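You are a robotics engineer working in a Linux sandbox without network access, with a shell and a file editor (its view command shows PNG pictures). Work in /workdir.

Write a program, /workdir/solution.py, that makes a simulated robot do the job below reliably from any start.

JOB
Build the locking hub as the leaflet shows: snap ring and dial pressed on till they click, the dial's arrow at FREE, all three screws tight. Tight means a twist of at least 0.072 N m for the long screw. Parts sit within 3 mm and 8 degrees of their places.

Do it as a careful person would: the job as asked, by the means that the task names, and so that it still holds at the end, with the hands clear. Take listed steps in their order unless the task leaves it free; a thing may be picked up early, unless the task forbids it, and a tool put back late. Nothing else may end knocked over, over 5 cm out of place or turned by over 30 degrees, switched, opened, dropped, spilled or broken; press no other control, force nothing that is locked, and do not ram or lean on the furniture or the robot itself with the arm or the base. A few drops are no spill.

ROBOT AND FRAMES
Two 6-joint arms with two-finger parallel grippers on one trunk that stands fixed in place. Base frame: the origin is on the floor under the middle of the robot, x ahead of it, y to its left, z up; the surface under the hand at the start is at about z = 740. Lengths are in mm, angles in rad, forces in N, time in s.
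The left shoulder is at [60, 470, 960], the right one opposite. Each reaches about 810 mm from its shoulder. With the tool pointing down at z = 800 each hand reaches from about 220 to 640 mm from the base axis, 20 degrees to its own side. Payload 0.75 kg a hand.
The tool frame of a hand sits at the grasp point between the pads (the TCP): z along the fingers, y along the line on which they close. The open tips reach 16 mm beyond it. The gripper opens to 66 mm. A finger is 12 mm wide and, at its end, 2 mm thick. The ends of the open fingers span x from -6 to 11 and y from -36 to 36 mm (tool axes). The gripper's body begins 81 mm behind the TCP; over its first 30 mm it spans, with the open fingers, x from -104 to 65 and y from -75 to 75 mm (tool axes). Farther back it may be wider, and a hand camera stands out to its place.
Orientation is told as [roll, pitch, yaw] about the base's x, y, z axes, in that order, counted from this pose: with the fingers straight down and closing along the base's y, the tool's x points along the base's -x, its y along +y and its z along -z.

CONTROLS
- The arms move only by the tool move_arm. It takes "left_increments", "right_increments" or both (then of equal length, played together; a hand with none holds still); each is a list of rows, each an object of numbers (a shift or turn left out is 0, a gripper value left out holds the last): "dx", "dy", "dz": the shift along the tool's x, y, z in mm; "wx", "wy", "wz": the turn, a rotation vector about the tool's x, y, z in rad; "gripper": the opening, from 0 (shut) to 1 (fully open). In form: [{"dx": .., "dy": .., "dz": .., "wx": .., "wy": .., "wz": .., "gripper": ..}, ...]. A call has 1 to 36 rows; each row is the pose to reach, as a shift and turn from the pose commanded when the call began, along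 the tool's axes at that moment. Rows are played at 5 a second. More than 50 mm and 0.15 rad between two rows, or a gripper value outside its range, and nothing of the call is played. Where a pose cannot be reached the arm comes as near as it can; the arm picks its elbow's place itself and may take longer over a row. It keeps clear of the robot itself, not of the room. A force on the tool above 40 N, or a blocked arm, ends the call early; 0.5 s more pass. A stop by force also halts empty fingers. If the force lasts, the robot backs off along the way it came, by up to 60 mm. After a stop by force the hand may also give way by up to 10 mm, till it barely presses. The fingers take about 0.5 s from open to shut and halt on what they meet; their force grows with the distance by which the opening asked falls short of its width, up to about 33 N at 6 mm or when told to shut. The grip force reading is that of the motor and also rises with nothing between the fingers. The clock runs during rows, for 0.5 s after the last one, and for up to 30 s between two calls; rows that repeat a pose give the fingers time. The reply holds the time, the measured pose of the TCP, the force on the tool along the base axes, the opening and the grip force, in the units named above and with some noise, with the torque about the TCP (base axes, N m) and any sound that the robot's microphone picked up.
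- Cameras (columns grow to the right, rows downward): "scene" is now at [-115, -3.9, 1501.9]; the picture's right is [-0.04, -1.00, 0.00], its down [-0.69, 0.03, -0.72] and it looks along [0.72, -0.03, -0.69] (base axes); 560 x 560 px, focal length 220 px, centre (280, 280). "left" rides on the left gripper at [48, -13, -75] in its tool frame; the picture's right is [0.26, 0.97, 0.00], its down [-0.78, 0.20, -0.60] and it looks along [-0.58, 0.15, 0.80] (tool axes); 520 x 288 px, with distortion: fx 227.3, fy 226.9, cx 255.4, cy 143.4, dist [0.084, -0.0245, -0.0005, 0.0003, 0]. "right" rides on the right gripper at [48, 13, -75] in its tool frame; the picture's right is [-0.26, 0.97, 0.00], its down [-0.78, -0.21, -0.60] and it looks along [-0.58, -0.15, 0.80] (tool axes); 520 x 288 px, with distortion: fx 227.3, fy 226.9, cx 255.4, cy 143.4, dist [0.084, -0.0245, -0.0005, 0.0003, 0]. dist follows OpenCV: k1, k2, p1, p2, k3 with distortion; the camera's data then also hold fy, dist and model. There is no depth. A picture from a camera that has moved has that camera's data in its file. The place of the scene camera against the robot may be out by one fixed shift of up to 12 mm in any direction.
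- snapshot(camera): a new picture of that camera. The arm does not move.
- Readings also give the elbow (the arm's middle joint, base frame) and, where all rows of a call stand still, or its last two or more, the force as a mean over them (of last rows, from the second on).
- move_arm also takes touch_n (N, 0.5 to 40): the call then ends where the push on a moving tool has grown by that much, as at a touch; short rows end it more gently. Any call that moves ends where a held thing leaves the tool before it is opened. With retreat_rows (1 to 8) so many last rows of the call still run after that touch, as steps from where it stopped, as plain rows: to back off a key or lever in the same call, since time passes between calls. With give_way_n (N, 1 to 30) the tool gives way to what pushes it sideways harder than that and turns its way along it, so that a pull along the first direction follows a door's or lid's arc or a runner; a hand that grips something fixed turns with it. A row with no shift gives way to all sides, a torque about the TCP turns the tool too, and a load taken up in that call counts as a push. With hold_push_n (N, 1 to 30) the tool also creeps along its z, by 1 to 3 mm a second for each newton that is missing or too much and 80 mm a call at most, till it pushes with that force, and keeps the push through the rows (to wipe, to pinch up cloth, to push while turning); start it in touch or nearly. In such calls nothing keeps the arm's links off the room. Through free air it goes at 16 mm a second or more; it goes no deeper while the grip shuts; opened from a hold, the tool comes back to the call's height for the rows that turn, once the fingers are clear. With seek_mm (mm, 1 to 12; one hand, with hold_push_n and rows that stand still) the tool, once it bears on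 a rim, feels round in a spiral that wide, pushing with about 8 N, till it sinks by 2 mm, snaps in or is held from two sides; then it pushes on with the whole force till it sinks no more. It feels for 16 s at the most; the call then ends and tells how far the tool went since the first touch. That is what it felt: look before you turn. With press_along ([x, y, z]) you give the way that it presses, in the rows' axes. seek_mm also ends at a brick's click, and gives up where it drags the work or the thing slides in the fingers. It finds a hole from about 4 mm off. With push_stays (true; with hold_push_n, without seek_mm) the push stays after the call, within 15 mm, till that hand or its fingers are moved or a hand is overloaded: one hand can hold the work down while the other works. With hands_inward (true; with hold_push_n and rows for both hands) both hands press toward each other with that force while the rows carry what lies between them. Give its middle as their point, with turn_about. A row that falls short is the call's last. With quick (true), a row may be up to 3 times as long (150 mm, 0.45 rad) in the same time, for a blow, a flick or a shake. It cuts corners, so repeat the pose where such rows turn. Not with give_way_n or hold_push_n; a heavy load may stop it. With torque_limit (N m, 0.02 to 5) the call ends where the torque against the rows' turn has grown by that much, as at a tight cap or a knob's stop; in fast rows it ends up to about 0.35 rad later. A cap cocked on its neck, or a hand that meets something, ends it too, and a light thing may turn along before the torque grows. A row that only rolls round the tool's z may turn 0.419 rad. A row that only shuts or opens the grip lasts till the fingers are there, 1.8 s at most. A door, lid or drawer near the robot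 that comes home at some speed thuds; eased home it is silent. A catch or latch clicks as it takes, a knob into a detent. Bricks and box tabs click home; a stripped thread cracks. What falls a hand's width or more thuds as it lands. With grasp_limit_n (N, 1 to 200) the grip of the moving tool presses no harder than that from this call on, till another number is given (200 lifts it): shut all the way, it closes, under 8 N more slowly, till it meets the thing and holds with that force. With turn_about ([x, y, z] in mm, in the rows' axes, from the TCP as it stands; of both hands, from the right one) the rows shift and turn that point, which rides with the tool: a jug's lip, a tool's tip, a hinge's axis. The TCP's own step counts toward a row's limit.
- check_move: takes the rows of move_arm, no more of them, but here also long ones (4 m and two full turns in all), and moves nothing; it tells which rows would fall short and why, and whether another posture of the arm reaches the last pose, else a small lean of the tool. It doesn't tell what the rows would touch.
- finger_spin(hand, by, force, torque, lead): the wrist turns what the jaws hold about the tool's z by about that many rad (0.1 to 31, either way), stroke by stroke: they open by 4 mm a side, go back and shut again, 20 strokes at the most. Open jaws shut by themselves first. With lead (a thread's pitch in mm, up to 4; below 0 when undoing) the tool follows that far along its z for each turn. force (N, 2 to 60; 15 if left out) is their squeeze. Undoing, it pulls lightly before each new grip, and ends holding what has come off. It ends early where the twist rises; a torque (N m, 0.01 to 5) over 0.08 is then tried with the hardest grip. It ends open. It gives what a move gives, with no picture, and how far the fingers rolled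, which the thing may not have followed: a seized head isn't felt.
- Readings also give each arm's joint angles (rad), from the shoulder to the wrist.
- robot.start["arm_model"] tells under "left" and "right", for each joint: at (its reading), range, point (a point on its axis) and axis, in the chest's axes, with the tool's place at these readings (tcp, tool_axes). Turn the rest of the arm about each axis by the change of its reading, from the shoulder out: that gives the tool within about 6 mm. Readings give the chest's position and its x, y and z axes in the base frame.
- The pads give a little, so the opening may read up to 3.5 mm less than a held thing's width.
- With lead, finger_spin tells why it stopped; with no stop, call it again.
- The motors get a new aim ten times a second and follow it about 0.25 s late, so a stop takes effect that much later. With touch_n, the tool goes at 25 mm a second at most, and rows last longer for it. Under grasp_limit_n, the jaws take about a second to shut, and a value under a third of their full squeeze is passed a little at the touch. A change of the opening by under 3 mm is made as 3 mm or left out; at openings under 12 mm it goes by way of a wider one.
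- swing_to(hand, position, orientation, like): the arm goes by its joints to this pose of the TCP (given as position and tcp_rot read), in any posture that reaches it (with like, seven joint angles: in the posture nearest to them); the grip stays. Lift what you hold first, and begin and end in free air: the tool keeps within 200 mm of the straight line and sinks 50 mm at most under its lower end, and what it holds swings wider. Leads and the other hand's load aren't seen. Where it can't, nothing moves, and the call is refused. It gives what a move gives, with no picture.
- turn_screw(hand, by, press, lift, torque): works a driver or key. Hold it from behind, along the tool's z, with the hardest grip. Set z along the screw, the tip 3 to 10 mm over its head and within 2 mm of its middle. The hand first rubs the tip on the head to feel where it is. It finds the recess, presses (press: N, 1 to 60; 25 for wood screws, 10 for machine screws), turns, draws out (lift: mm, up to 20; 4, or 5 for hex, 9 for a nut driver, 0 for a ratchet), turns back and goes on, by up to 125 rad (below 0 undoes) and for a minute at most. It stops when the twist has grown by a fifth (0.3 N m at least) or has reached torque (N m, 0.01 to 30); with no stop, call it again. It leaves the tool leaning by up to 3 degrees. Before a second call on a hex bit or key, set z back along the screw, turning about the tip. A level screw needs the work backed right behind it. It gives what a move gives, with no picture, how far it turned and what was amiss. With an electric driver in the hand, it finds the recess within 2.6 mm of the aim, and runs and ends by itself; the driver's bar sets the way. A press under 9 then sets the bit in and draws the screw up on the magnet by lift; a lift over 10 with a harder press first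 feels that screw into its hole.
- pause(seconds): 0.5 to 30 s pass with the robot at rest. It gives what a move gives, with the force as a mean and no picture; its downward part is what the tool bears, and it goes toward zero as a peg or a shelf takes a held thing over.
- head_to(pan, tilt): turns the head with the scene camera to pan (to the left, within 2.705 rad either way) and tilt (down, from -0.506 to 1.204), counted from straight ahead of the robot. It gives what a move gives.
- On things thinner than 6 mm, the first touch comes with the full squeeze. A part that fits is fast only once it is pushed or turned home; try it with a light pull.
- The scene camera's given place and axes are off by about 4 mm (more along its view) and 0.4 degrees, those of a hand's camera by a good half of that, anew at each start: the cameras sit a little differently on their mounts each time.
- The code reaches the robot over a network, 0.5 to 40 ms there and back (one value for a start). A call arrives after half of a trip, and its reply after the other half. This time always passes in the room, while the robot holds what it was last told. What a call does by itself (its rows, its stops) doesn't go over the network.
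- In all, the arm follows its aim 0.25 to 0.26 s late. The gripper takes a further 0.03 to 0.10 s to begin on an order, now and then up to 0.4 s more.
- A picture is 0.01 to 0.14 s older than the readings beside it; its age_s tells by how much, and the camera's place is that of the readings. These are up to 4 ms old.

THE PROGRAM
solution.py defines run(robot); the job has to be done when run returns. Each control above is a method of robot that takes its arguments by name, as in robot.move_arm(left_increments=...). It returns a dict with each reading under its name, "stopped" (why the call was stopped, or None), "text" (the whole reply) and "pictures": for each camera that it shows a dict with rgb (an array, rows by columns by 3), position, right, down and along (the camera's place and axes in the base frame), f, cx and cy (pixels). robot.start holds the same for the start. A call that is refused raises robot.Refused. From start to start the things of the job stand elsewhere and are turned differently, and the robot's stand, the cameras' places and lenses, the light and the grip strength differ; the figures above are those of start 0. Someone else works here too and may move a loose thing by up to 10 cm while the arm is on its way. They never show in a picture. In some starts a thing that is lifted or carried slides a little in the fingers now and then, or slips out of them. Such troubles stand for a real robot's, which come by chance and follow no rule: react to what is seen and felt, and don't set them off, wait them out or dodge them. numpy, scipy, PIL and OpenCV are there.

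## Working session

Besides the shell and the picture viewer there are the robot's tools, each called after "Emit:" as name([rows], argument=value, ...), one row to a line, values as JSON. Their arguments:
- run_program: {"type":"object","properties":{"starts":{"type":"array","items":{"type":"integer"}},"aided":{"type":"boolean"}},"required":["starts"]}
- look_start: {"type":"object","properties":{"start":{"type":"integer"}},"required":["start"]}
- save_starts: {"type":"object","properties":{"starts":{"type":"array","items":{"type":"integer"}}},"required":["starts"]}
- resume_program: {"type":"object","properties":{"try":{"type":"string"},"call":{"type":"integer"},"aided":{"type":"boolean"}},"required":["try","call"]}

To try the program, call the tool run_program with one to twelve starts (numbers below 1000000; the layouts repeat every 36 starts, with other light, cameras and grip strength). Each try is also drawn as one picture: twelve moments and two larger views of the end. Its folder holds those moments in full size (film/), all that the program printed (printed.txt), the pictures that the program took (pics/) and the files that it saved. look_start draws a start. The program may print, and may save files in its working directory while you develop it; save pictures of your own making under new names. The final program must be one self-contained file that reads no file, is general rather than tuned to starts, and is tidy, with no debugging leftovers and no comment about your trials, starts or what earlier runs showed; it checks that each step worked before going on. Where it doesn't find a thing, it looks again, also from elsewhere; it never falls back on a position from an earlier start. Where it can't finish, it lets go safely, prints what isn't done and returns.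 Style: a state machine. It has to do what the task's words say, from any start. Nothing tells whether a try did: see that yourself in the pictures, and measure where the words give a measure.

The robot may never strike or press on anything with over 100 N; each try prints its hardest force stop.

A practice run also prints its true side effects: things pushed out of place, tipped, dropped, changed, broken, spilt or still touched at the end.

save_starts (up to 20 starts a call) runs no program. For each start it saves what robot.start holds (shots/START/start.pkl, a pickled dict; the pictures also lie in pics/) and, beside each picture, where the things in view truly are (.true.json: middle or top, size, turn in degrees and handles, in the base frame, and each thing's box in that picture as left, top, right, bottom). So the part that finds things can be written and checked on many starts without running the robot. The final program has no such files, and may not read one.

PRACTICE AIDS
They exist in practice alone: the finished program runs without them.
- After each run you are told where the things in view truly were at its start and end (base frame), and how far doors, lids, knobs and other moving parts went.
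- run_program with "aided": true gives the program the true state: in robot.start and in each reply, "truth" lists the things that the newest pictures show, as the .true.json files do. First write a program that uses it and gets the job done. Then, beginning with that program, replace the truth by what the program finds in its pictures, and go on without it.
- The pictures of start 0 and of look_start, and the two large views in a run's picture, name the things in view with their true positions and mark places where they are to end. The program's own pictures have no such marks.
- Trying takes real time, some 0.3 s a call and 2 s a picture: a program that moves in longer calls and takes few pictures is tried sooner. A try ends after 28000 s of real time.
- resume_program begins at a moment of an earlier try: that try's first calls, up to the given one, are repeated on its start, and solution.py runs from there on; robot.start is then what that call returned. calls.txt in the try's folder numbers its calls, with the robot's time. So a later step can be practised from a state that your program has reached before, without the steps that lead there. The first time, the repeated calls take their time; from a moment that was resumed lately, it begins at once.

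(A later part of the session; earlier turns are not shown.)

```bash
cd /workdir && cat src/f_plan.py src/h_work.py
```

```text
# ---------------------------------------------------------------- room and grips

HEADINGS = np.radians(np.arange(0, 360, 10))
LEANS = np.array([0.0, 0.1, 0.2, 0.28, 0.35, 0.42, 0.48, 0.54, 0.6, 0.66, 0.72, 0.78, 0.86, 0.94])
SWING_STEP = 0.06

# Points on the hand, each with the room that it needs.
FINGER_POINTS = np.array([[x, y, 17.6 - s, 0.5 + 0.06 * s] for s in (0, 4, 9, 15, 23, 33, 45, 60, 80)
                          for x in np.linspace(-1.5 - 0.36 * s, 8.3 + 0.2 * s, 3)
                          for y in (0.09 * s, min(2 + 0.4 * s, 24.0))])
BODY_POINTS = np.array([[x, y, -81, 5] for x in (-30, 0, 30) for y in np.arange(-75, 76, 15)]
                       + [[x, y, z, 4] for x, z in ((57, -68), (70, -85)) for y in (-27, -13, 0, 13, 27)]
                       + [[x, y, -81, 5] for x in (-104, -80, -55) for y in (-30, 0, 30)], float)
SIGHT_LINE = np.array([[48 - 45 * t, y * (1 - t), -75 + 89 * t, 2.0] for t in np.arange(0.15, 0.8, 0.08) for y in (-13, 13)])
PAD = np.array([[x, 0, 18.2 - 0.122 * (8.3 - x) - s] for s in np.arange(0, 9, 0.5)
                for x in np.linspace(-1.5 - 0.36 * s, 8.3 + 0.2 * s, 21)])


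def hand_points(opening):
    fingers = [np.c_[points, FINGER_POINTS[:, 3]] for points in on_fingers(FINGER_POINTS[:, :3], opening)]
    return np.vstack([*fingers, BODY_POINTS])


def block(T, top, radius=0.0, half=(0, 0)):
    """Something that stands on the table: a box with rounded corners, or a cylinder."""
    return np.array([T[0, 3], T[1, 3], yaw_of(T), half[0], half[1], radius, top])


def gaps(P, blocks):
    """The distances from points to blocks; below zero inside."""
    x, y, yaw, half_x, half_y, radius, top = np.array(blocks).T
    dx, dy = P[..., :1] - x, P[..., 1:2] - y
    u = abs(dx * np.cos(yaw) + dy * np.sin(yaw)) - half_x
    v = abs(dy * np.cos(yaw) - dx * np.sin(yaw)) - half_y
    side = np.hypot(np.maximum(u, 0), np.maximum(v, 0)) + np.minimum(np.maximum(u, v), 0) - radius
    over = P[..., 2:3] - top
    return np.hypot(np.maximum(side, 0), np.maximum(over, 0)) + np.minimum(np.maximum(side, over), 0)


def clearance(T, points, blocks):
    """The room that is left round the hand at poses T."""
    blocks = np.array(blocks)
    near = gaps(T[..., :3, 3].reshape(-1, 3), blocks).min(0)
    P = np.einsum("...ij,pj->...pi", T[..., :3, :3], points[:, :3]) + T[..., None, :3, 3]
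    return (gaps(P, blocks[near <= max(160.0, near.min())]).min(-1) - points[:, 3]).min(-1)


def grip_pose(part, heading, lean, side=1):
    """The tool's pose in a part's frame, with the lowest few millimetres of the pads on the part's sides."""
    pad = PAD @ tool_axes(0, lean).T
    lowest = pad[:, 2].min()
    middle = pad[pad[:, 2] < lowest + 4.0, 0].mean()
    return pose(rot_z(heading) @ [-middle, side * part.aside, part.low - lowest], tool_axes(heading, lean))


def swing(arm, T, grip):
    """The tool's poses as it turns clockwise about an upright part that it holds with this grip."""
    start = arm.azimuth(T[:3, 3]) - heading_of(T @ grip)
    return np.array([T @ pose(R=rot_z(start + turn)) for turn in np.arange(2.4, -2.4, -SWING_STEP)]) @ grip


def all_grips(part):
    """A part's grips, by heading and then by side and lean, what each is worth in itself, and which can lift it."""
    sides = (1, -1) if part.aside else (1,)
    grips = np.array([[grip_pose(part, heading, lean, side) for side in sides for lean in LEANS] for heading in HEADINGS])
    allowed = np.where(abs(wrap(HEADINGS, np.pi)) >= part.avoid, 0.0, -9.0)
    leans = np.tile(LEANS, len(sides))
    return grips, allowed[:, None] - 0.5 * np.minimum(leans / part.steep, 1) ** 2, leans <= part.steep


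def ease(arm, T, lift, points, blocks, close=()):
    """How comfortable working poses are, from 0 up to 2, or -1 where they will not do.

    The hand has to reach `lift` mm higher too. It should have room to `blocks`, and a clear view past them,
    and must not touch those in `close`.
    """
    slack = np.minimum(arm.slack(T), arm.slack(shifted(T, UP * lift)) + 3.0)
    value, reached = np.full(slack.shape, -1.0), slack >= 0
    if reached.any():
        T = T[reached]
        room = np.where(clearance(T, points, close) < 0, -1.0, clearance(T, points, blocks))
        comfort = np.sqrt(np.clip(slack[reached] / 28.0, 0, 1)) + np.sqrt(np.clip(room / 10.0, 0, 1))
        value[reached] = np.where(room < 0, -1.0, comfort * np.where(clearance(T, SIGHT_LINE, blocks) < 0, 0.6, 1.0))
    return value


def longest_arc(arm, poses, points, blocks):
    """The longest run of these poses that an arm can pass through."""
    runs, count = ndimage.label((arm.slack(poses) > 4) & (clearance(poses, points, blocks) > 0))
    return max([poses[runs == k + 1] for k in range(count)], key=len, default=poses[:0])


class Clutter(Thing):
    """Blocks, as something that hides other things in a picture."""

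    def __init__(self, blocks):
        super().__init__(self, np.eye(4))
        self.blocks = np.array(blocks)

    def hides(self, P, eye):
        near = self.blocks[gaps(P.mean(0), self.blocks) < 140] if len(P) else []
        if not len(near):
            return np.zeros(len(P), bool)
        return gaps(P[:, None] + unit(eye - P)[:, None] * np.arange(1.4, 9.0, 0.6)[:, None] ** 2, near).min((1, 2)) < -1


def viewpoints(arm, target, distance, blocks, leans=(0.0, 0.15, 0.3, 0.45, 0.6, 0.75)):
    """Poses from which the hand's camera sees a point just beyond the open fingers, with their headings."""
    sight = unit(np.array([-17.0, 0.0, 50.0]) - arm.mount[:3, 3])
    points, views = hand_points(OPENING), []
    for lean in leans:
        for turn in np.arange(-1.2, 1.21, 0.2):
            R = tool_axes(arm.azimuth(target) + turn, lean)
            T = pose(target - R @ (arm.mount[:3, 3] + distance * sight), R)
            if arm.slack(T) > 6 and clearance(T, points, blocks) > 12:
                views.append((turn, lean, T))
    return views


def watch_pose(arm, R, target, distance, blocks):
    """The pose with these axes from which the camera sees a point between the fingers, backed off till there is room."""
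    sight = unit(np.array([10.0, 0.0, 52.0]) - arm.mount[:3, 3])
    T, points = pose(target - R @ (arm.mount[:3, 3] + distance * sight), R), hand_points(OPENING)
    for _ in range(30):
        if clearance(T, points, blocks) > 8:
            break
        T = shifted(T, UP * 2 - 2 * R[:, 2])
    return arm.raised(T, 0)


# ---------------------------------------------------------------- the bench

OFFSET_DOUBT = np.array([0.03, 0.015, 0.02, 0.035, 0.04, 0.035, 8.0, 8.0, 5.0])
SIGHTING_DOUBT = [0.25, 0.25, 0.3, 0.003, 0.003, 0.002]
SEEN = 0.55
FINGER_GAP = 17.0


def keep_turn(part, T, like):
    """Of the poses in which a part looks just as at T, the one that is turned most like another."""
    turn = yaw_of(inv(T) @ like)
    return T @ pose(R=rot_z(turn - wrap(turn, part.period) if part.period else turn))


class Hold:
    """A part in a hand, with its pose in the tool's frame."""

    def __init__(self, part, pose, width):
        self.part, self.pose, self.width = part, pose, width


class Move:
    """How a part is taken next, and where to: to a spot on the table, or, with none, to the hub at some turn."""

    def __init__(self, worth, arm, grip, turn, spot=None, dragged=False):
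        self.worth, self.arm, self.grip, self.turn, self.spot, self.dragged = worth, arm, grip, turn, spot, dragged


class Bench:
    """What is known of the bench and of the arms' errors, and the ways that the hands can take over it."""

    def __init__(self, robot):
        left, right = self.arms = [Arm(robot, "left"), Arm(robot, "right")]
        left.partner, right.partner = right, left
        self.parts, self.driver, self.fitted = list_parts(), make_driver(), []
        self.base, self.fixtures, self.sightings = Thing(BASE, None), [], []
        self.setbacks, self.chance = 0, np.random.default_rng(0)

    def loose(self):
        return [part for part in (*self.parts, self.driver) if part not in self.fitted]

    def whim(self, shape=()):
        """Something to add to the worth of choices, so that after a setback another one gets its turn."""
        return self.chance.normal(0, min(0.06 * self.setbacks, 0.25), shape)

    # -- room

    def outline(self, part, shrink=0.0):
        hull = part.hull(part.pose)
        middle = hull.mean(0)
        return block(pose(middle), hull[:, 2].max() - shrink, np.hypot(*(hull - middle)[:, :2].T).max() - shrink)

    def surroundings(self, without=None):
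        """All that the hands have to keep clear of, but for the hub."""
        loose = [part for part in self.loose() if part is not without and part.pose is not None]
        return [block(pose([500, 0, 0]), TABLE, half=(900, 900)), *self.fixtures, *map(self.outline, loose)]

    def hub(self, shrink=0.0):
        """The hub as far as it is built."""
        if self.base.pose is None:
            return []
        T = self.base.pose
        return [block(T, FLANGE - 18, half=(59, 71)), block(T, FLANGE - shrink, 48), block(T, FLANGE + 33 - shrink, 9),
                *[self.outline(part, shrink) for part in self.fitted]]

    def blocks(self, without=None):
        return self.surroundings(without) + self.hub()

    def travel(self, arm, T, opening=None):
        """Takes a hand to a pose, over everything on the way."""
        points, blocks = hand_points(max(arm.width, opening or 0)), self.blocks(arm.held and arm.held.part)
        if arm.held:
            points = np.vstack([points, np.c_[arm.held.part.hull(arm.held.pose), np.full(24, 2.0)]])
        wanted, routes = min(22.0, clearance(np.array([arm.tool, T]), points, blocks).min() + 5.0), []
        for level in (0, *range(810, 1021, 30)):
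            up, over = arm.raised(arm.tool, level), arm.raised(T, level)
            across = arm.joint_path(arm.joints(up), arm.joints(over))
            room = clearance(np.array([arm.true_pose(q) for q in across]), points, blocks).min()
            routes.append((min(room, 22.0 if level else wanted), -level, up, over))
            if room >= 22.0:
                break
        _, _, up, over = max(routes, key=lambda route: route[:2])
        near = arm.raised(T, T[2, 3] + 20.0) if wanted < 22.0 or arm.held else T
        over = near if near[2, 3] > over[2, 3] else over
        way = arm.line_path(arm.tool, up, 25.0) + arm.joint_path(arm.joints(up), arm.joints(over))
        if arm.follow(way + arm.line_path(over, near, 20.0), opening) or near is not T and arm.line(T, 8.0):
            raise Trouble("the hand was stopped on its way")

    def park(self, arm):
        self.travel(arm, pose([300, -400 * arm.sign, 980], tool_axes(0.2 * arm.sign, 0)))

    def use(self, arm):
        """Clears the other hand out of this one's way."""
        other = arm.partner
        if other.tool[1, 3] * -other.sign < 370 or other.tool[2, 3] < 940:
            self.park(other)

    # -- the hub, and the arms' errors

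    def landmarks(self):
        """What the hub is known by in a picture, and the rest of it."""
        marks = [part for part in self.fitted if part.shape in (BODY, CLUTCH, CAM, COVER)]
        return [self.base, *marks], [part for part in self.fitted if part not in marks]

    def locate(self, arm, picture, q, span, sigmas, hiding=()):
        """Finds the hub in a picture taken with joints q, and takes that into the estimate of the arms' errors."""
        marks, rest = self.landmarks()
        doubts = {picture: doubt(sigmas, picture, self.base.pose)}
        found = peaks(BASE, picture, [self.base.pose], span, 4, self.fitted)
        starts = [self.base.pose @ inv(T) @ picture.pose for T in found]
        fit = max((Fit(marks, [picture], doubts, (8, 5, 3, 2), {picture: start}, hiding=[*rest, *hiding])
                   for start in starts), key=Fit.score)
        say('  hub', arm.side, 'pic', picture.index, 'score %.2f' % fit.score(), untwist(inv(self.base.pose) @ picture.pose @ inv(fit.poses[picture]) @ self.base.pose) * DEG)
        note(fit)
        if fit.score() < SEEN:
            return None
        picture.pose = fit.poses[picture]
        covariance = 0.3 * fit.covariance(picture) + doubt(SIGHTING_DOUBT, picture, self.base.pose)
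        self.sightings.append((arm, q, inv(picture.pose) @ self.base.pose, np.linalg.inv(np.linalg.cholesky(covariance))))
        return picture.pose

    def calibrate(self, base_doubt=1e-3):
        """Finds the arms' errors, and the base's place if that is in doubt, from all sightings of the hub."""
        base = np.r_[self.base.pose[:2, 3], yaw_of(self.base.pose)]
        scale, believed = np.r_[OFFSET_DOUBT, OFFSET_DOUBT, base_doubt * np.array([1, 1, 0.01])], np.r_[np.zeros(18), base]

        def misses(x):
            self.base.pose = pose([x[18], x[19], FLANGE], rot_z(x[20]))
            for arm, offsets in zip(self.arms, (x[:9], x[9:18])):
                arm.offsets, arm.trim = offsets, np.eye(4)
            world = inv(self.base.pose)
            return np.concatenate([(x - believed) / scale] + [weight @ untwist(seen @ world @ arm.true_pose(q) @ arm.mount)
                                                              for arm, q, seen, weight in self.sightings])

        start = np.r_[self.arms[0].offsets, self.arms[1].offsets, base]
        left = misses(least_squares(misses, start, x_scale=scale, loss="soft_l1", f_scale=2.0, max_nfev=12).x)
        say('  calibrated', len(self.sightings), 'rms %.2f' % np.sqrt((left[21:] ** 2).mean()), *[arm.offsets * np.r_[[100] * 6, 1, 1, 1] for arm in self.arms], self.base.pose[:2, 3])
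        for arm in self.arms:
            arm.set_trim(np.eye(4))

    # -- plans

    def spots(self, part, dragged):
        """Free places on the table that a part can be carried or dragged to: the roomiest near a few handy points."""
        grid, blocks = self.bare, self.blocks(part)[1:]
        room = np.minimum(gaps(grid, blocks).min(1), self.margin - 15.0) - part.radius
        wishes = self.base.pose[:3, 3] * [1, 0, 1] + [[-150, y, 0] for y in (0, 90, -90, 220, -220, 380, -380)]
        if dragged:
            way = part.pose[:3, 3] + np.linspace(0, 1, 16)[:, None, None] * (grid - part.pose[:3, 3])
            rooms = gaps(way, blocks).min(2) - part.radius
            room = np.where(rooms.min(0) > np.minimum(rooms[0] - 1.0, 8.0), room, 0.0)
            wishes = [part.pose[:3, 3] + polar(r, a) for r in (80, 160) for a in np.radians([95, 135, 180, 225, 265])]
        merits = [np.minimum(room, 45) - 0.3 * np.linalg.norm(grid - wish, axis=1) - 1e6 * (room < 14) for wish in wishes]
        return [pose(grid[k]) for k in sorted({int(merit.argmax()) for merit in merits}) if room[k] >= 14]

    def route(self, part):
        """The first move of the best way to bring a part home: at once, or set down once or twice on the way."""
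        (grips, worth, lifts), n = all_grips(part), len(HEADINGS)
        outside, hub = self.surroundings(part), self.hub(1.5)

        def table(T, lift, opening):
            return np.array([ease(arm, T @ grips, lift, hand_points(opening), outside, hub) for arm in self.arms])

        def turned(E):
            return np.array([np.roll(E, -k, 1) for k in range(n)])

        def both(A, B, allowed=lifts):
            return np.where((np.minimum(A, B) >= 0) & allowed, np.minimum(A, B) + 0.15 * np.maximum(A, B) + worth, -9)

        def best(value, step=1, spot=None, dragged=False):
            value = value + self.whim(value.shape) / 2 + self.whim((2, 1, 1))
            k, side, heading, j = np.unravel_index(value.argmax(), value.shape)
            return Move(value.max(), self.arms[side], grips[heading, j], HEADINGS[k * step], spot, dragged)

        here, step = table(part.pose, self.lift(part) + 5, part.opening), max(1, round(part.period / HEADINGS[1]))
        homes = turned(table(self.goal(part, part.free), part.entry - part.free + 25, part.span + 4))[::step]
        moves = [best(both(here, homes), step)]
        if moves[0].worth < 1.5:
            slides = not lifts.all() and part.pose[2, 3] < TABLE + 4
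            spots = [(spot, dragged) for dragged in (False, True)[:1 + slides] for spot in self.spots(part, dragged)]
            tables = [turned(table(spot, 30, part.opening)) for spot, _ in spots]
            last = [both(E, homes.max(0)).max((1, 2, 3)) for E in tables]
            slight = (abs(wrap(HEADINGS - yaw_of(part.pose))) < 0.6)[:, None, None, None]
            for (spot, dragged), E, end in zip(spots, tables, last):
                first = both(here, E, slight if dragged else lifts)
                further = [(E, end), max(zip(tables, last), key=lambda pair: pair[1].max())]
                later = np.array([max(np.minimum(both(A, B).max((1, 2, 3)), e).max() for B, e in further) for A in E])
                for cost, onward in ((0.35, end[:, None, None, None]), (0.7, later[:, None, None, None])):
                    moves.append(best(np.minimum(first, onward) + 0.1 * (first + onward - 4) - cost, 1, spot, dragged))
        return max(moves, key=lambda move: move.worth)

    def way_down(self, arm):
        """The handiest spot and turn at which the held part can be stood on the table."""
        part, grip, moves = arm.held.part, inv(arm.held.pose), [Move(-9, arm, None, 0.0)]
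        for spot in self.spots(part, False):
            poses = np.array([spot @ pose(R=rot_z(turn)) @ grip for turn in HEADINGS])
            comfort = ease(arm, poses, 30, hand_points(part.opening), self.surroundings(), self.hub())
            moves.append(Move(comfort.max() + self.whim(), arm, grip, HEADINGS[comfort.argmax()], spot))
        return max(moves, key=lambda move: move.worth)

    def finger_stroke(self, screw):
        """The hand and the poses with which the fingers turn a screw farthest in one stroke."""
        T = shifted(self.goal(screw, screw.seat), UP * (60.0 - screw.low))
        points, blocks = hand_points(FINGER_GAP), self.surroundings()
        strokes = [(arm, lean, longest_arc(arm, swing(arm, T, grip_pose(screw, 0, lean)), points, blocks))
                   for arm in self.arms for lean in LEANS[2:]]
        arm, _, poses = max(strokes, key=lambda stroke: min(SWING_STEP * len(stroke[2]), 2.0) - stroke[1] + self.whim())
        say('  stroke', arm.side, 'lean', _, 'span', round(np.degrees(SWING_STEP * len(poses))))
        return arm, poses[max(len(poses) // 2 - 18, 0):][:36]

    def driver_grip(self, screws):
        """The grip on the driver with which it can try these screws at most turns of their recesses."""
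        driver, blocks, moves = self.driver, self.surroundings(self.driver), []
        for arm in self.arms:
            for lean in np.arange(0.3, 1.21, 0.1):
                grips = np.array([grip_pose(driver, heading, lean) for heading in HEADINGS])
                comfort = ease(arm, driver.pose @ grips, 50, hand_points(driver.opening), blocks, self.hub())
                arcs = [longest_arc(arm, swing(arm, self.goal(screw, driver.entry + 3), grips[0]),
                                    hand_points(driver.span), blocks) for screw in screws]
                for grip, value in zip(grips[comfort > 0], comfort[comfort > 0]):
                    share = sum(screw.tried_by(yaw_of(arc[0] @ inv(grip)), SWING_STEP * len(arc))[screw.untried].mean()
                                for screw, arc in zip(screws, arcs) if len(arc))
                    spare = sum(min(SWING_STEP * len(arc), 2.1) for arc in arcs) / len(arcs)
                    moves.append(Move(share + 0.3 * spare + 0.3 * value - 0.5 * lean + self.whim(), arm, grip, 0.0))
        return max(moves, key=lambda move: move.worth, default=Move(-9, None, None, 0.0))

    def lift(self, part):
        """How far a part must rise to be clear of what it stands in or on."""
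        blocks = np.array(self.blocks(part))
        under = gaps(np.r_[part.pose[:2, 3], TABLE - 1], blocks) < 0
        return max(20.0, blocks[under, 6].max() + 8.0 - part.pose[2, 3])

    def goal(self, part, height, turn=0.0):
        """The pose of a part that is lined up with its mate, at a height over the flange."""
        mate = next((other for other in self.fitted if other.shape is part.mate), self.base)
        frame = self.base.pose if mate is self.base else mate.pose @ inv(mate.home)
        place = apply(frame, [*part.home[:2, 3], part.entry])
        return pose([place[0], place[1], FLANGE + height], rot_z(yaw_of(self.base.pose) + turn))

    def vantage(self, arm, part, R):
        """A pose with about these axes from which the hand's camera sees a part well, a little from the side."""
        blocks, clutter, hull = self.blocks(), Clutter(self.blocks(part)), part.hull(part.pose)
        P = np.vstack([hull[1::2], 0.3 * hull[::2] + 0.7 * hull[1::2], 0.7 * hull[::2] + 0.3 * hull[1::2]])
        top, views = apply(part.pose, [0, 0, 0.8 * part.height]), []
        for turn, nod, side, ahead in product((0, 0.5, -0.5), (0, 0.3, 0.55), (45, -45), (0, 14)):
            axes = rot_z(turn) @ R @ rot_y(nod)
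            T = watch_pose(arm, axes, top + axes @ [-ahead, side, 0], 135 + part.radius, blocks)
            seen = np.mean([arm.sees(T, P + shift) for shift in 5 * np.vstack([np.eye(3), -np.eye(3)])], 0)
            seen = (seen * ~clutter.hides(P, apply(T, arm.mount[:3, 3]))).mean()
            views.append((4 * seen + 0.1 * min(arm.slack(T), 0) - abs(turn) - 0.8 * nod - T[2, 3] / 100 + 3 * self.whim(), T))
        return max(views, key=lambda view: view[0])[1]

    def posts(self, arm, target):
        """Where the other hand can best watch this one at work on a point, and where from another side."""
        eye, points, blocks = arm.partner, hand_points(OPENING)[::2, :3], self.blocks(arm.held and arm.held.part)
        hand = apply(arm.tool, points)
        hand, spindle, posts = np.vstack([hand, hand + UP * 50, hand - UP * 25]), [self.hub()[2]], []
        for distance in (200, 225, 250):
            for turn, lean, T in viewpoints(eye, (target + self.base.pose[:3, 3]) / 2, distance, blocks):
                room = np.linalg.norm(apply(T, points)[:, None] - hand, axis=2).min()
                ray = unit(apply(T, eye.mount[:3, 3]) - target)
                crosswise = abs(unit(ray[:2]) @ arm.tool[:2, 1])
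                hidden = gaps(target + ray * np.arange(15, 60, 5)[:, None], spindle).min() < 8 < norm((target - self.base.pose[:3, 3])[:2])
                worth = min(room, 62) / 10 + 2 * crosswise - 2 * hidden - 2 * abs(lean - 0.45) - 0.4 * abs(turn) - distance / 80
                posts.append((worth + 3 * self.whim(), ray, T))
        _, first_ray, first = max(posts, key=lambda post: post[0])
        return [first, max(posts, key=lambda post: post[0] + 8 * min(norm(post[1] - first_ray), 0.7))[2]]
```

```bash
cd /workdir && cat src/k_job.py
```

```text
# ---------------------------------------------------------------- the job

RESTING = np.array([6.0, 6.0, 3.0, 0.012, 0.012, 0.15])
IN_HAND = np.array([2.5, 0.5, 2.5, 0.02, 0.1, 0.04])
AT_HUB = np.array([1.5, 1.5, 1.2, 0.006, 0.006, 0.006])
STILL = np.array([0.4, 0.4, 0.4, 0.002, 0.002, 0.002])
IN_PLACE = np.array([0.8, 0.8, 0.6, 0.008, 0.008, 0.02])
FINGERTIP = np.array([7.5, 0.0, 18.0])
BODY_TOP = 34.0
TWISTS = (0.14, 0.08)
PATIENCE = 14


class Job(Survey):
    """The state machine. Each state is a method that returns the next one."""

    def __init__(self, robot):
        super().__init__(robot)
        self.part, self.move, self.watching, self.driver_rest = None, None, [], None

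    def slack_screws(self):
        return [part for part in self.parts if part.shape is SCREW and not part.tight]

    # -- measuring

    def in_hand(self, arm, pictures, things=(), doubts=(), hiding=()):
        """Fits the held part, with whatever else is given; the first picture is from the holding hand."""
        part, grip = arm.held.part, arm.tool @ pose(PINCH)
        part.pose = arm.tool @ arm.held.pose
        doubts = {**dict(doubts), part: doubt(IN_HAND, part, grip) + doubt([0, 0, 0, 0, 0, 0.05])}
        slides = [(0, 0, 0), (0, 0, 0.12), (0, 0, -0.12), (0, 0, 0.24), (0, 0, -0.24), (-1.5, 3, 0), (1.5, -3, 0)]
        fits = [Fit([*things, part], pictures, doubts, starts={part: grip @ twist([x, 0, z, 0, a, 0]) @ inv(grip) @ part.pose},
                    riding={part: pictures[0]}, hiding=hiding) for x, z, a in slides]
        fit = max(fits, key=lambda fit: fit.score(part) + fit.score())
        held = keep_turn(part, arm.mount @ fit.between(pictures[0], part), arm.held.pose)
        say('  hand pics', [p.index for p in pictures], 'part', np.array([fit.score(part, p) for p in pictures]), 'hub', np.array([[fit.score(t, p) for p in pictures] for t in things]).ravel(), 'w', arm.width, 'slid', np.round(untwist(inv(arm.held.pose) @ held) * DEG, 1))
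        note(fit)
        arm.held.pose, part.pose = held, None
        return fit

    def watch(self, arm, target, sides=1):
        """Chooses from where the other hand is to watch this one, and takes it there."""
        self.watching = self.posts(arm, target)[:sides]
        self.man_post(arm)

    def man_post(self, arm):
        eye = arm.partner
        self.travel(eye, self.watching[0], OPENING)
        held = [Thing(arm.held.part.shape, arm.tool @ arm.held.pose)] if arm.held else []
        camera = self.locate(eye, eye.look(arm), eye.q, 14, [6, 6, 6, 0.03, 0.03, 0.03], held)
        if camera is None:
            raise Trouble("the hub is not seen from the side")
        self.calibrate()
        eye.set_trim(camera @ inv(eye.tool @ eye.mount))

    def stereo(self, arm):
        """Pictures of the hub from both hands, what it is known by, the doubts about all these, and the rest of it."""
        pictures, (marks, rest) = [], self.landmarks()
        if len(self.watching) > 1:
            arm.partner.grip(OPENING, 4)
            pictures.append(arm.partner.look(arm))
            self.watching.reverse()
            self.man_post(arm)
        pictures = [arm.look(), *pictures, arm.partner.look(arm)]
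        doubts = {mark: doubt(IN_PLACE) for mark in marks if mark.shape in (CAM, COVER)}
        doubts.update({picture: doubt(STILL if k else AT_HUB, picture, self.base.pose) for k, picture in enumerate(pictures)})
        return pictures, marks, doubts, rest

    def adopt(self, arm, fit, pictures, marks):
        """Takes over what a fit tells of the cameras' places and of the parts on the hub."""
        for hand, picture in ((arm, pictures[0]), (arm.partner, pictures[-1])):
            hand.set_trim(fit.poses[picture] @ inv(picture.pose) @ hand.trim)
        for mark in marks:
            if fit.score(mark) > SEEN:
                mark.pose = fit.poses[mark]

    def sight(self, arm):
        """Measures the held part against the hub, and tells how far it is from its way in."""
        pictures, marks, doubts, rest = self.stereo(arm)
        fit = self.in_hand(arm, pictures, marks, doubts, rest)
        self.adopt(arm, fit, pictures, marks)
        off = untwist(inv(self.goal(self.part, 0, self.move.turn)) @ arm.tool @ arm.held.pose)
        say('    off', np.round(off * DEG, 1), 'cams', *[np.round(untwist(inv(self.base.pose) @ fit.poses[p] @ inv(p.pose) @ self.base.pose) * DEG, 1) for p in pictures], truth_of(self, self.part, arm.tool @ arm.held.pose))
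        return off

    # -- handling

    def aim(self, height):
        """The tool's pose with the held part over its mate, at a height over the flange."""
        arm = self.move.arm
        return arm.leant(self.goal(self.part, height, self.move.turn) @ inv(arm.held.pose), arm.held.pose[:3, 3])

    def enter(self, sides=1):
        """Brings the held part to the hub, and sets it on its mate till the pictures show it lined up and in."""
        arm, part = self.move.arm, self.part
        self.travel(arm, self.aim(part.entry + 13))
        self.watch(arm, self.goal(part, part.entry)[:3, 3], sides)
        self.sight(arm)
        depth = min(4.5, part.entry - part.free)
        for _ in range(7):
            way = arm.approach(self.aim(part.entry), arm.held.pose[:3, 3], 0.55)
            arm.follow([way(height) for height in np.linspace(3, -depth - 0.5, 5)[1:]], free=False)
            say('    stroke', arm.miss(self.aim(part.entry), arm.held.pose[:3, 3]) @ rot_z(arm.azimuth(arm.tool[:3, 3])))
            arm.sink(self.aim(part.entry), arm.held.pose[:3, 3], 1.5 - depth, 3.0)
            off = self.sight(arm)
            if norm(off[:2]) < part.play and norm(off[3:5]) < (0.25 if part.shape is COVER else 0.12):
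                if part.shape is PIN:
                    off[2] = arm.sink(self.aim(0), arm.held.pose[:3, 3], part.free, part.push)
                if off[2] < part.entry - depth + 2.7 or part is self.driver:
                    return off[2]
        raise Trouble("the %s does not go in" % part.name)

    def let_go(self, arm):
        """Opens the fingers round the held part, and takes the hand off it."""
        part = arm.held.part
        arm.relax()
        part.pose, arm.held = arm.tool @ arm.held.pose, None
        arm.grip(min(arm.width + 6, OPENING), 3)
        arm.rise(part.height - part.low + 14)

    def progress(self):
        self.setbacks = 0
        mark_point(self, 'c%d%s' % (len(self.fitted), 't' * (3 - len(self.slack_screws()))))

    # -- states: taking a part

    def choose(self):
        """Takes up the next step of the leaflet."""
        self.part = next((part for part in self.parts if part not in self.fitted), None)
        if self.part is None or self.setbacks > PATIENCE:
            return self.finish
        if self.part.shape is DIAL and self.slack_screws():
            self.part = next((screw for screw in self.slack_screws() if screw.owed > 0), self.driver)
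            if self.part is not self.driver:
                return self.run_down
        return self.search if self.part.pose is None else self.plan

    def plan(self):
        part = self.part
        if part.shape is SCREW:
            part.mate = COVER
        self.move = self.driver_grip(self.slack_screws()) if part is self.driver else self.route(part)
        if self.move.worth < -1:
            raise Trouble("no hand can take the " + part.name)
        say('PLAN', self.part.name, self.move.arm.side, 'worth %.2f' % self.move.worth, 'lean %.2f' % np.arccos(-self.move.grip[2, 2]), 'heading', round(np.degrees(yaw_of(self.move.grip @ pose(R=TOOL_DOWN)))), 'turn', round(np.degrees(self.move.turn)), None if self.move.spot is None else self.move.spot[:2, 3], self.move.dragged, 't', round(REC.t))
        return self.close_in

    def close_in(self):
        """Measures the part from beside it and from just over it."""
        part, arm, grip = self.part, self.move.arm, self.move.grip
        self.use(arm)
        self.travel(arm, self.vantage(arm, part, (part.pose @ grip)[:3, :3]), OPENING)
        first, clutter = arm.look(), [Clutter(self.blocks(part))]
        score, found = spot(part.shape, [first], [part.pose], 12, RESTING, part.period, hiding=clutter)
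        say('  first pic', first.index, 'score %.2f' % score, np.round(untwist(inv(part.pose) @ keep_turn(part, found, part.pose)) * DEG, 1), truth_of(self, part, found))
        note_pose(first, part.shape, found)
        if score < SEEN:
            raise Trouble("the %s is not where it was" % part.name)
        before, part.pose = part.pose, keep_turn(part, found, part.pose)
        if abs(yaw_of(inv(before) @ part.pose)) > 0.2:
            self.setbacks += 1
            return self.choose
        self.travel(arm, shifted(part.pose @ grip, UP * (part.height - part.low + 16)))
        second, ray = arm.look(), unit(part.pose[:3, 3] - first.pose[:3, 3])
        doubts = {part: doubt(RESTING * [0.7, 0.7, 1, 1, 1, 0.6]), first: doubt(STILL, first, part.pose)}
        fit = max((Fit([part], [first, second], doubts, (6, 4, 2), {part: shifted(part.pose, ray * depth)}, hiding=clutter)
                   for depth in (0, -4, 4, -8, 8)), key=lambda fit: fit.score(first) + fit.score(second))
        say('  second pic', second.index, 'score', np.array([fit.score(first), fit.score(second)]), np.round(untwist(inv(part.pose) @ fit.poses[part]) * DEG, 1), fit.poses[part][:3, 3])
        note(fit)
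        if min(fit.score(first), fit.score(second)) < 0.75 * SEEN:
            raise Trouble("the two views of the %s do not agree" % part.name)
        part.pose = keep_turn(part, fit.poses[part], part.pose)
        return self.pick

    def pick(self):
        """Takes the part and lifts it."""
        part, arm, grip = self.part, self.move.arm, self.move.grip
        T = part.pose @ grip
        arm.grip(part.opening, 1)
        way = arm.approach(T, PINCH, 0.8 if part.shape is COVER else 1.2, 8.0, 18.0)
        arm.follow([way(height) for height in (6, 4, 2, 0)], free=part.shape is not COVER)
        if part.shape is COVER:
            arm.press(shifted(T, UP * (arm.miss(T, PINCH)[2] - 1.0)), PINCH, -UP * 8.0, rows=2)
        say('  miss', arm.miss(T, PINCH))
        arm.grip(0, grasp_limit_n=part.squeeze)
        if part.shape is COVER:
            arm.relax()
        say('  width', arm.width, 'force', arm.reply[arm.side + '_finger_force'])
        shallow = part.shape is COVER and arm.width < 39.6 and not self.move.dragged
        if abs(arm.width - part.span + 1.0) > min(3.5, 0.22 * part.span) or shallow:
            raise Trouble("the fingers missed the " + part.name)
        held, pinch = inv(arm.tool) @ part.pose, [0, 0, part.low + 2]
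        held[1, 3] += apply(inv(grip), pinch)[1] - apply(held, pinch)[1]
        lift, arm.held, part.pose, q = self.lift(part), Hold(part, held, arm.width), None, arm.q
        if self.move.dragged:
            return self.drag
        if part is self.driver:
            self.driver_rest = q, held
        arm.rise(lift)
        self.in_hand(arm, [arm.look()])
        return self.tighten if part is self.driver else self.insert if self.move.spot is None else self.set_down

    def drag(self):
        """Draws the part over the table to where it can be lifted."""
        arm, part = self.move.arm, self.part
        T = self.move.spot @ pose(R=rot_z(self.move.turn)) @ inv(arm.held.pose)
        arm.line(shifted(T, UP * (arm.tool[2, 3] - 1.0 - T[2, 3])), 8.0, free=False)
        self.let_go(arm)
        part.pose = pose([*part.pose[:2, 3], TABLE], rot_z(yaw_of(part.pose)))
        return self.choose

    def set_down(self):
        """Stands the part on the table, to be taken anew."""
        arm, part = self.move.arm, self.part
        place = self.move.spot @ pose(R=rot_z(self.move.turn))
        self.use(arm)
        self.travel(arm, shifted(place, UP * 18) @ inv(arm.held.pose))
        self.in_hand(arm, [arm.look()])
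        arm.sink(place @ inv(arm.held.pose), arm.held.pose[:3, 3], -8.0, 3.0)
        self.let_go(arm)
        part.pose = pose([*part.pose[:2, 3], TABLE], rot_z(yaw_of(part.pose)))
        return self.choose

    # -- states: fitting a part

    def insert(self):
        """Enters the held part and lowers it."""
        arm, part = self.move.arm, self.part
        mark_point(self, 'h%d' % len(self.fitted))
        part.pressed, arm.heard = False, False
        self.enter()
        if part.shape is SCREW:
            return self.feed
        if part.free < part.entry and part.shape is not PIN:
            arm.sink(self.aim(0), arm.held.pose[:3, 3], part.free, part.push)
        mark_point(self, 'i%d' % len(self.fitted))
        self.let_go(arm)
        return self.inspect

    def feed(self):
        """Takes a screw on through the body, drawing the cover's hole over the body's on the way."""
        arm, screw = self.move.arm, self.part
        arm.sink(self.aim(0), arm.held.pose[:3, 3], BODY_TOP + 10, 3.0)
        screw.mate = BASE
        for k in range(8):
            aside = polar(0.45 * k ** 0.5, 2.4 * k)
            arm.line(shifted(self.aim(BODY_TOP + 8), aside), 1.5, free=False)
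            self.sight(arm)
            arm.line(shifted(self.aim(BODY_TOP + 3), aside), 1.5, free=False)
            if arm.sink(shifted(self.aim(0), aside), arm.held.pose[:3, 3], screw.free, screw.push) < BODY_TOP - 5:
                self.let_go(arm)
                return self.inspect
        raise Trouble("the screw does not find the body's hole")

    def inspect(self):
        """Measures how the part sits on the hub."""
        arm, part = self.move.arm, self.part
        home = self.goal(part, part.seat, self.move.turn)
        top = apply(home, [0, 0, part.height])
        self.travel(arm, watch_pose(arm, arm.tool[:3, :3], top, 140 + part.radius, self.blocks()), OPENING)
        pictures, marks, doubts, rest = self.stereo(arm)
        part.pose = home
        doubts[part] = doubt([2, 2, 12, 0.1, 0.1, 0.1])
        fits = [Fit([*marks, part], pictures, doubts, starts={part: shifted(home, UP * z)}, hiding=rest)
                for z in np.arange(0, min(part.entry - part.seat, 40) + 3, 3.0)]
        fit = max(fits, key=lambda fit: fit.score(part) + fit.score())
        note(fit)
        self.adopt(arm, fit, pictures, marks)
        part.pose = keep_turn(part, fit.poses[part], home)
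        say('  inspect pics', [p.index for p in pictures], 'part', np.array([fit.score(part, p) for p in pictures]), 'hub', np.array([[fit.score(t, p) for p in pictures] for t in marks]).ravel(), 'off', np.round(untwist(inv(home) @ part.pose) * DEG, 1), truth_of(self, part, part.pose))
        mark_point(self, 'n%d' % len(self.fitted))
        if fit.score(part) < 0.6 * SEEN:
            raise Trouble("the %s is not seen on the hub" % part.name)
        return self.judge

    def judge(self):
        """Decides what the part on the hub still needs."""
        part = self.part
        home = self.goal(part, part.seat, self.move.turn)
        off = untwist(inv(home) @ part.pose)
        lined_up = norm(off[:2]) < part.play + 1.5 and norm(off[3:5]) < 0.15
        seated = lined_up and off[2] < (9.0 if part.shape is SCREW else 2.5)
        if seated and (part.pressed or not part.force):
            if part.shape not in (CAM, COVER, DIAL):
                part.pose = home
            self.fitted.append(part)
            self.progress()
            return self.choose
        self.setbacks += part.pressed or not part.force
        say('  JUDGE not seated', np.round(off * DEG, 1))
        if self.setbacks > PATIENCE:
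            return self.finish
        return self.press if lined_up and part.force and part.pose[2, 3] < FLANGE + part.entry else self.plan

    def press(self):
        """Presses the part home with the fingertips."""
        arm, part = self.move.arm, self.part
        R = arm.tool[:3, :3]
        T = pose(apply(part.pose, [0, 0, part.height]) - R @ FINGERTIP, R)
        self.travel(arm, shifted(T, UP * 16), 20.0 if part.shape is SNAP_RING else 0.0)
        way = arm.approach(T, FINGERTIP, 0.6)
        arm.follow([way(height) for height in (1.5, 0, -1.5)], free=False)
        for force in np.linspace(8, part.force, 6):
            stopped = arm.press(shifted(T, UP * (arm.miss(T, FINGERTIP)[2] - 1.0)), FINGERTIP, -UP * force, rows=2)
            say('    poke %.0f' % force, arm.miss(T, FINGERTIP) @ rot_z(arm.azimuth(T[:3, 3])), 'F', np.round(arm.force @ rot_z(arm.azimuth(T[:3, 3]))), extra(arm.reply)[:80])
            if arm.heard or stopped:
                break
        part.pressed = arm.heard or part.shape is PIN or self.setbacks > 3
        self.setbacks += not part.pressed
        arm.relax()
        arm.rise(20)
        return self.inspect

    # -- states: the screws

    def run_down(self):
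        """Runs a screw down with the fingers, stroke by stroke."""
        screw = self.part
        arm, poses = self.finger_stroke(screw)
        if len(poses) < 6:
            raise Trouble("no hand can turn the screw")
        head = apply(inv(poses[0]) @ screw.pose, [0, 0, 62])
        self.use(arm)
        self.travel(arm, shifted(poses[0], UP * 22), FINGER_GAP)
        self.watch(arm, apply(poses[0], head))
        self.park(arm.partner)
        stroke = [arm.joints(T) for T in poses[::2]]
        way = arm.approach(poses[0], head, 1.0, 11.0, 20.0)
        arm.follow([way(height) for height in (8, 5, 2, 0)], grasp_limit_n=200)
        misses = 0
        while screw.owed > 0 and misses < 4:
            start = heading_of(arm.tool)
            m0 = arm.miss(poses[0], head)
            stopped = arm.follow([stroke[0], *stroke], 0.0, free=False)
            if 6.2 < arm.width < 10.2 and not stopped:
                screw.owed -= (start - heading_of(arm.tool)) % (2 * np.pi)
            else:
                misses += 1
            say('    turn owed %.1f' % screw.owed, 'm0', np.round(m0, 1), 'm1', np.round(arm.miss(poses[::2][-1], head), 1), 'w', arm.width, 'F', np.round(arm.force))
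            arm.follow([stroke[-1]] * 2 + (stroke[::-1] if screw.owed > 0 else []), FINGER_GAP)
        arm.rise(25)
        arm.look(); say('   ', truth_of(self, screw, screw.pose))
        mark_point(self, 'r%d' % self.parts.index(screw))
        if screw.owed > 0:
            raise Trouble("the fingers do not get hold of the screw")
        return self.choose

    def tighten(self):
        """Sets the driver on each screw that its grip suits, and sweeps it round till the twist is reached."""
        arm, driver = self.move.arm, self.driver
        self.setbacks += 1
        mark_point(self, 'd%d' % self.setbacks)
        for screw in self.slack_screws():
            driver.home, points = screw.home, hand_points(arm.width)
            place, grip = self.goal(driver, driver.entry + 3), inv(arm.held.pose)
            poses = longest_arc(arm, swing(arm, place, grip), points, self.surroundings())[:36]
            turns = [yaw_of(inv(place) @ T @ arm.held.pose) for T in poses]
            if not turns or not (screw.tried_by(yaw_of(place) + turns[0], SWING_STEP * len(turns)) & screw.untried).any():
                continue
            self.move.turn = turns[0]
            say('TIGHTEN', self.parts.index(screw), 'arc', round(np.degrees(SWING_STEP * len(turns))), 'from', round(np.degrees(yaw_of(place) + turns[0])), screw.untried.astype(int), truth_of(self, screw, screw.pose))
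            if self.enter(sides=2) > driver.entry + 2.5:
                screw.untried[:] = False
            else:
                screw.tight = self.twist(turns)
                screw.untried &= ~screw.tried_by(yaw_of(place) + turns[0], SWING_STEP * len(turns))
            arm.relax()
            arm.rise(18)
            arm.look(); say('   tight', screw.tight, truth_of(self, screw, screw.pose))
            if screw.tight:
                self.progress()
            elif not screw.untried.any():
                screw.owed, screw.untried[:] = 6 * np.pi, True
        return self.stow

    def twist(self, turns):
        """Sweeps the driver through these turns; tells whether the twist rose to its limit and stayed."""
        arm, driver = self.move.arm, self.driver
        self.park(arm.partner)
        tip, stops = arm.held.pose[:3, 3], []
        height = arm.miss(self.aim(0), tip)[2] - 1.0
        while len(turns) > 1:
            poses = [self.goal(driver, height, turn) @ inv(arm.held.pose) for turn in turns]
            arm.press(poses[0], tip, -UP * 8.0, rows=2)
            stopped = arm.sweep(poses[1:], tip, -UP * 8.0, torque_limit=TWISTS[len(stops) % 2])
            stops.append(yaw_of(inv(self.goal(driver, 0)) @ arm.tool @ arm.held.pose))
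            say('    swept from %.0f to %.0f' % (np.degrees(turns[0]), np.degrees(stops[-1])), 'tip', np.round(apply(inv(self.goal(driver, 0)) @ arm.tool, tip), 1), 'tq', arm.reply[arm.side + '_ft_torque'], 'F', np.round(arm.force), 'w', arm.width)
            if "torque" not in (stopped or ""):
                break
            if len(stops) > 1 and abs(wrap(stops[-1] - stops[-2])) < 0.35:
                return True
            turns = [stops[-1], *[turn for turn in turns if wrap(turn - stops[-1]) < -0.03]]
        return False

    def stow(self):
        """Puts the driver back in its holder."""
        arm, (q, held) = self.move.arm, self.driver_rest
        self.use(arm)
        rest = arm.true_pose(q) @ held
        self.travel(arm, shifted(rest, UP * 54) @ inv(arm.held.pose))
        self.in_hand(arm, [arm.look()])
        for k in range(10):
            T, tip = shifted(rest, polar(1.6 * k ** 0.5, 2.4 * k)) @ inv(arm.held.pose), arm.held.pose[:3, 3]
            arm.approach(shifted(T, UP * 39), tip, 0.8)
            if arm.sink(T, tip, 2.0, 3.0) < 12.0:
                self.let_go(arm)
                arm.look(); say('   stowed', truth_of(self, self.driver, self.driver.pose))
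                return self.choose
        raise Trouble("the driver does not go into its holder")

    # -- states: setbacks, and the end

    def recover(self):
        """Frees the hands after a setback. A part that is still held is tried again or put down, another is looked for."""
        self.setbacks += 1
        for arm in self.arms:
            if not arm.holds():
                arm.held = None
                arm.grip(min(arm.width + 8, OPENING))
            if arm.tool[2, 3] < 900:
                arm.line(arm.raised(arm.tool, arm.tool[2, 3] + 35), 6.0)
        if self.setbacks > PATIENCE + 3:
            return self.finish
        if not any(arm.holds() for arm in self.arms):
            return self.search if self.setbacks <= PATIENCE else self.finish
        if self.part is self.driver:
            return self.stow
        if self.part.shape is SCREW:
            self.part.mate = COVER
            return self.insert
        self.move = self.way_down(self.move.arm)
        return self.set_down if self.move.worth >= 0 else self.insert

    def search(self):
        self.survey()
        return self.choose

    def finish(self):
        for arm in self.arms:
            self.park(arm)
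        for part in self.parts:
            if part not in self.fitted:
                print("Not done: the %s is not fitted." % part.name)
            elif part in self.slack_screws():
                print("Not done: a screw is not tight.")
        return None
```

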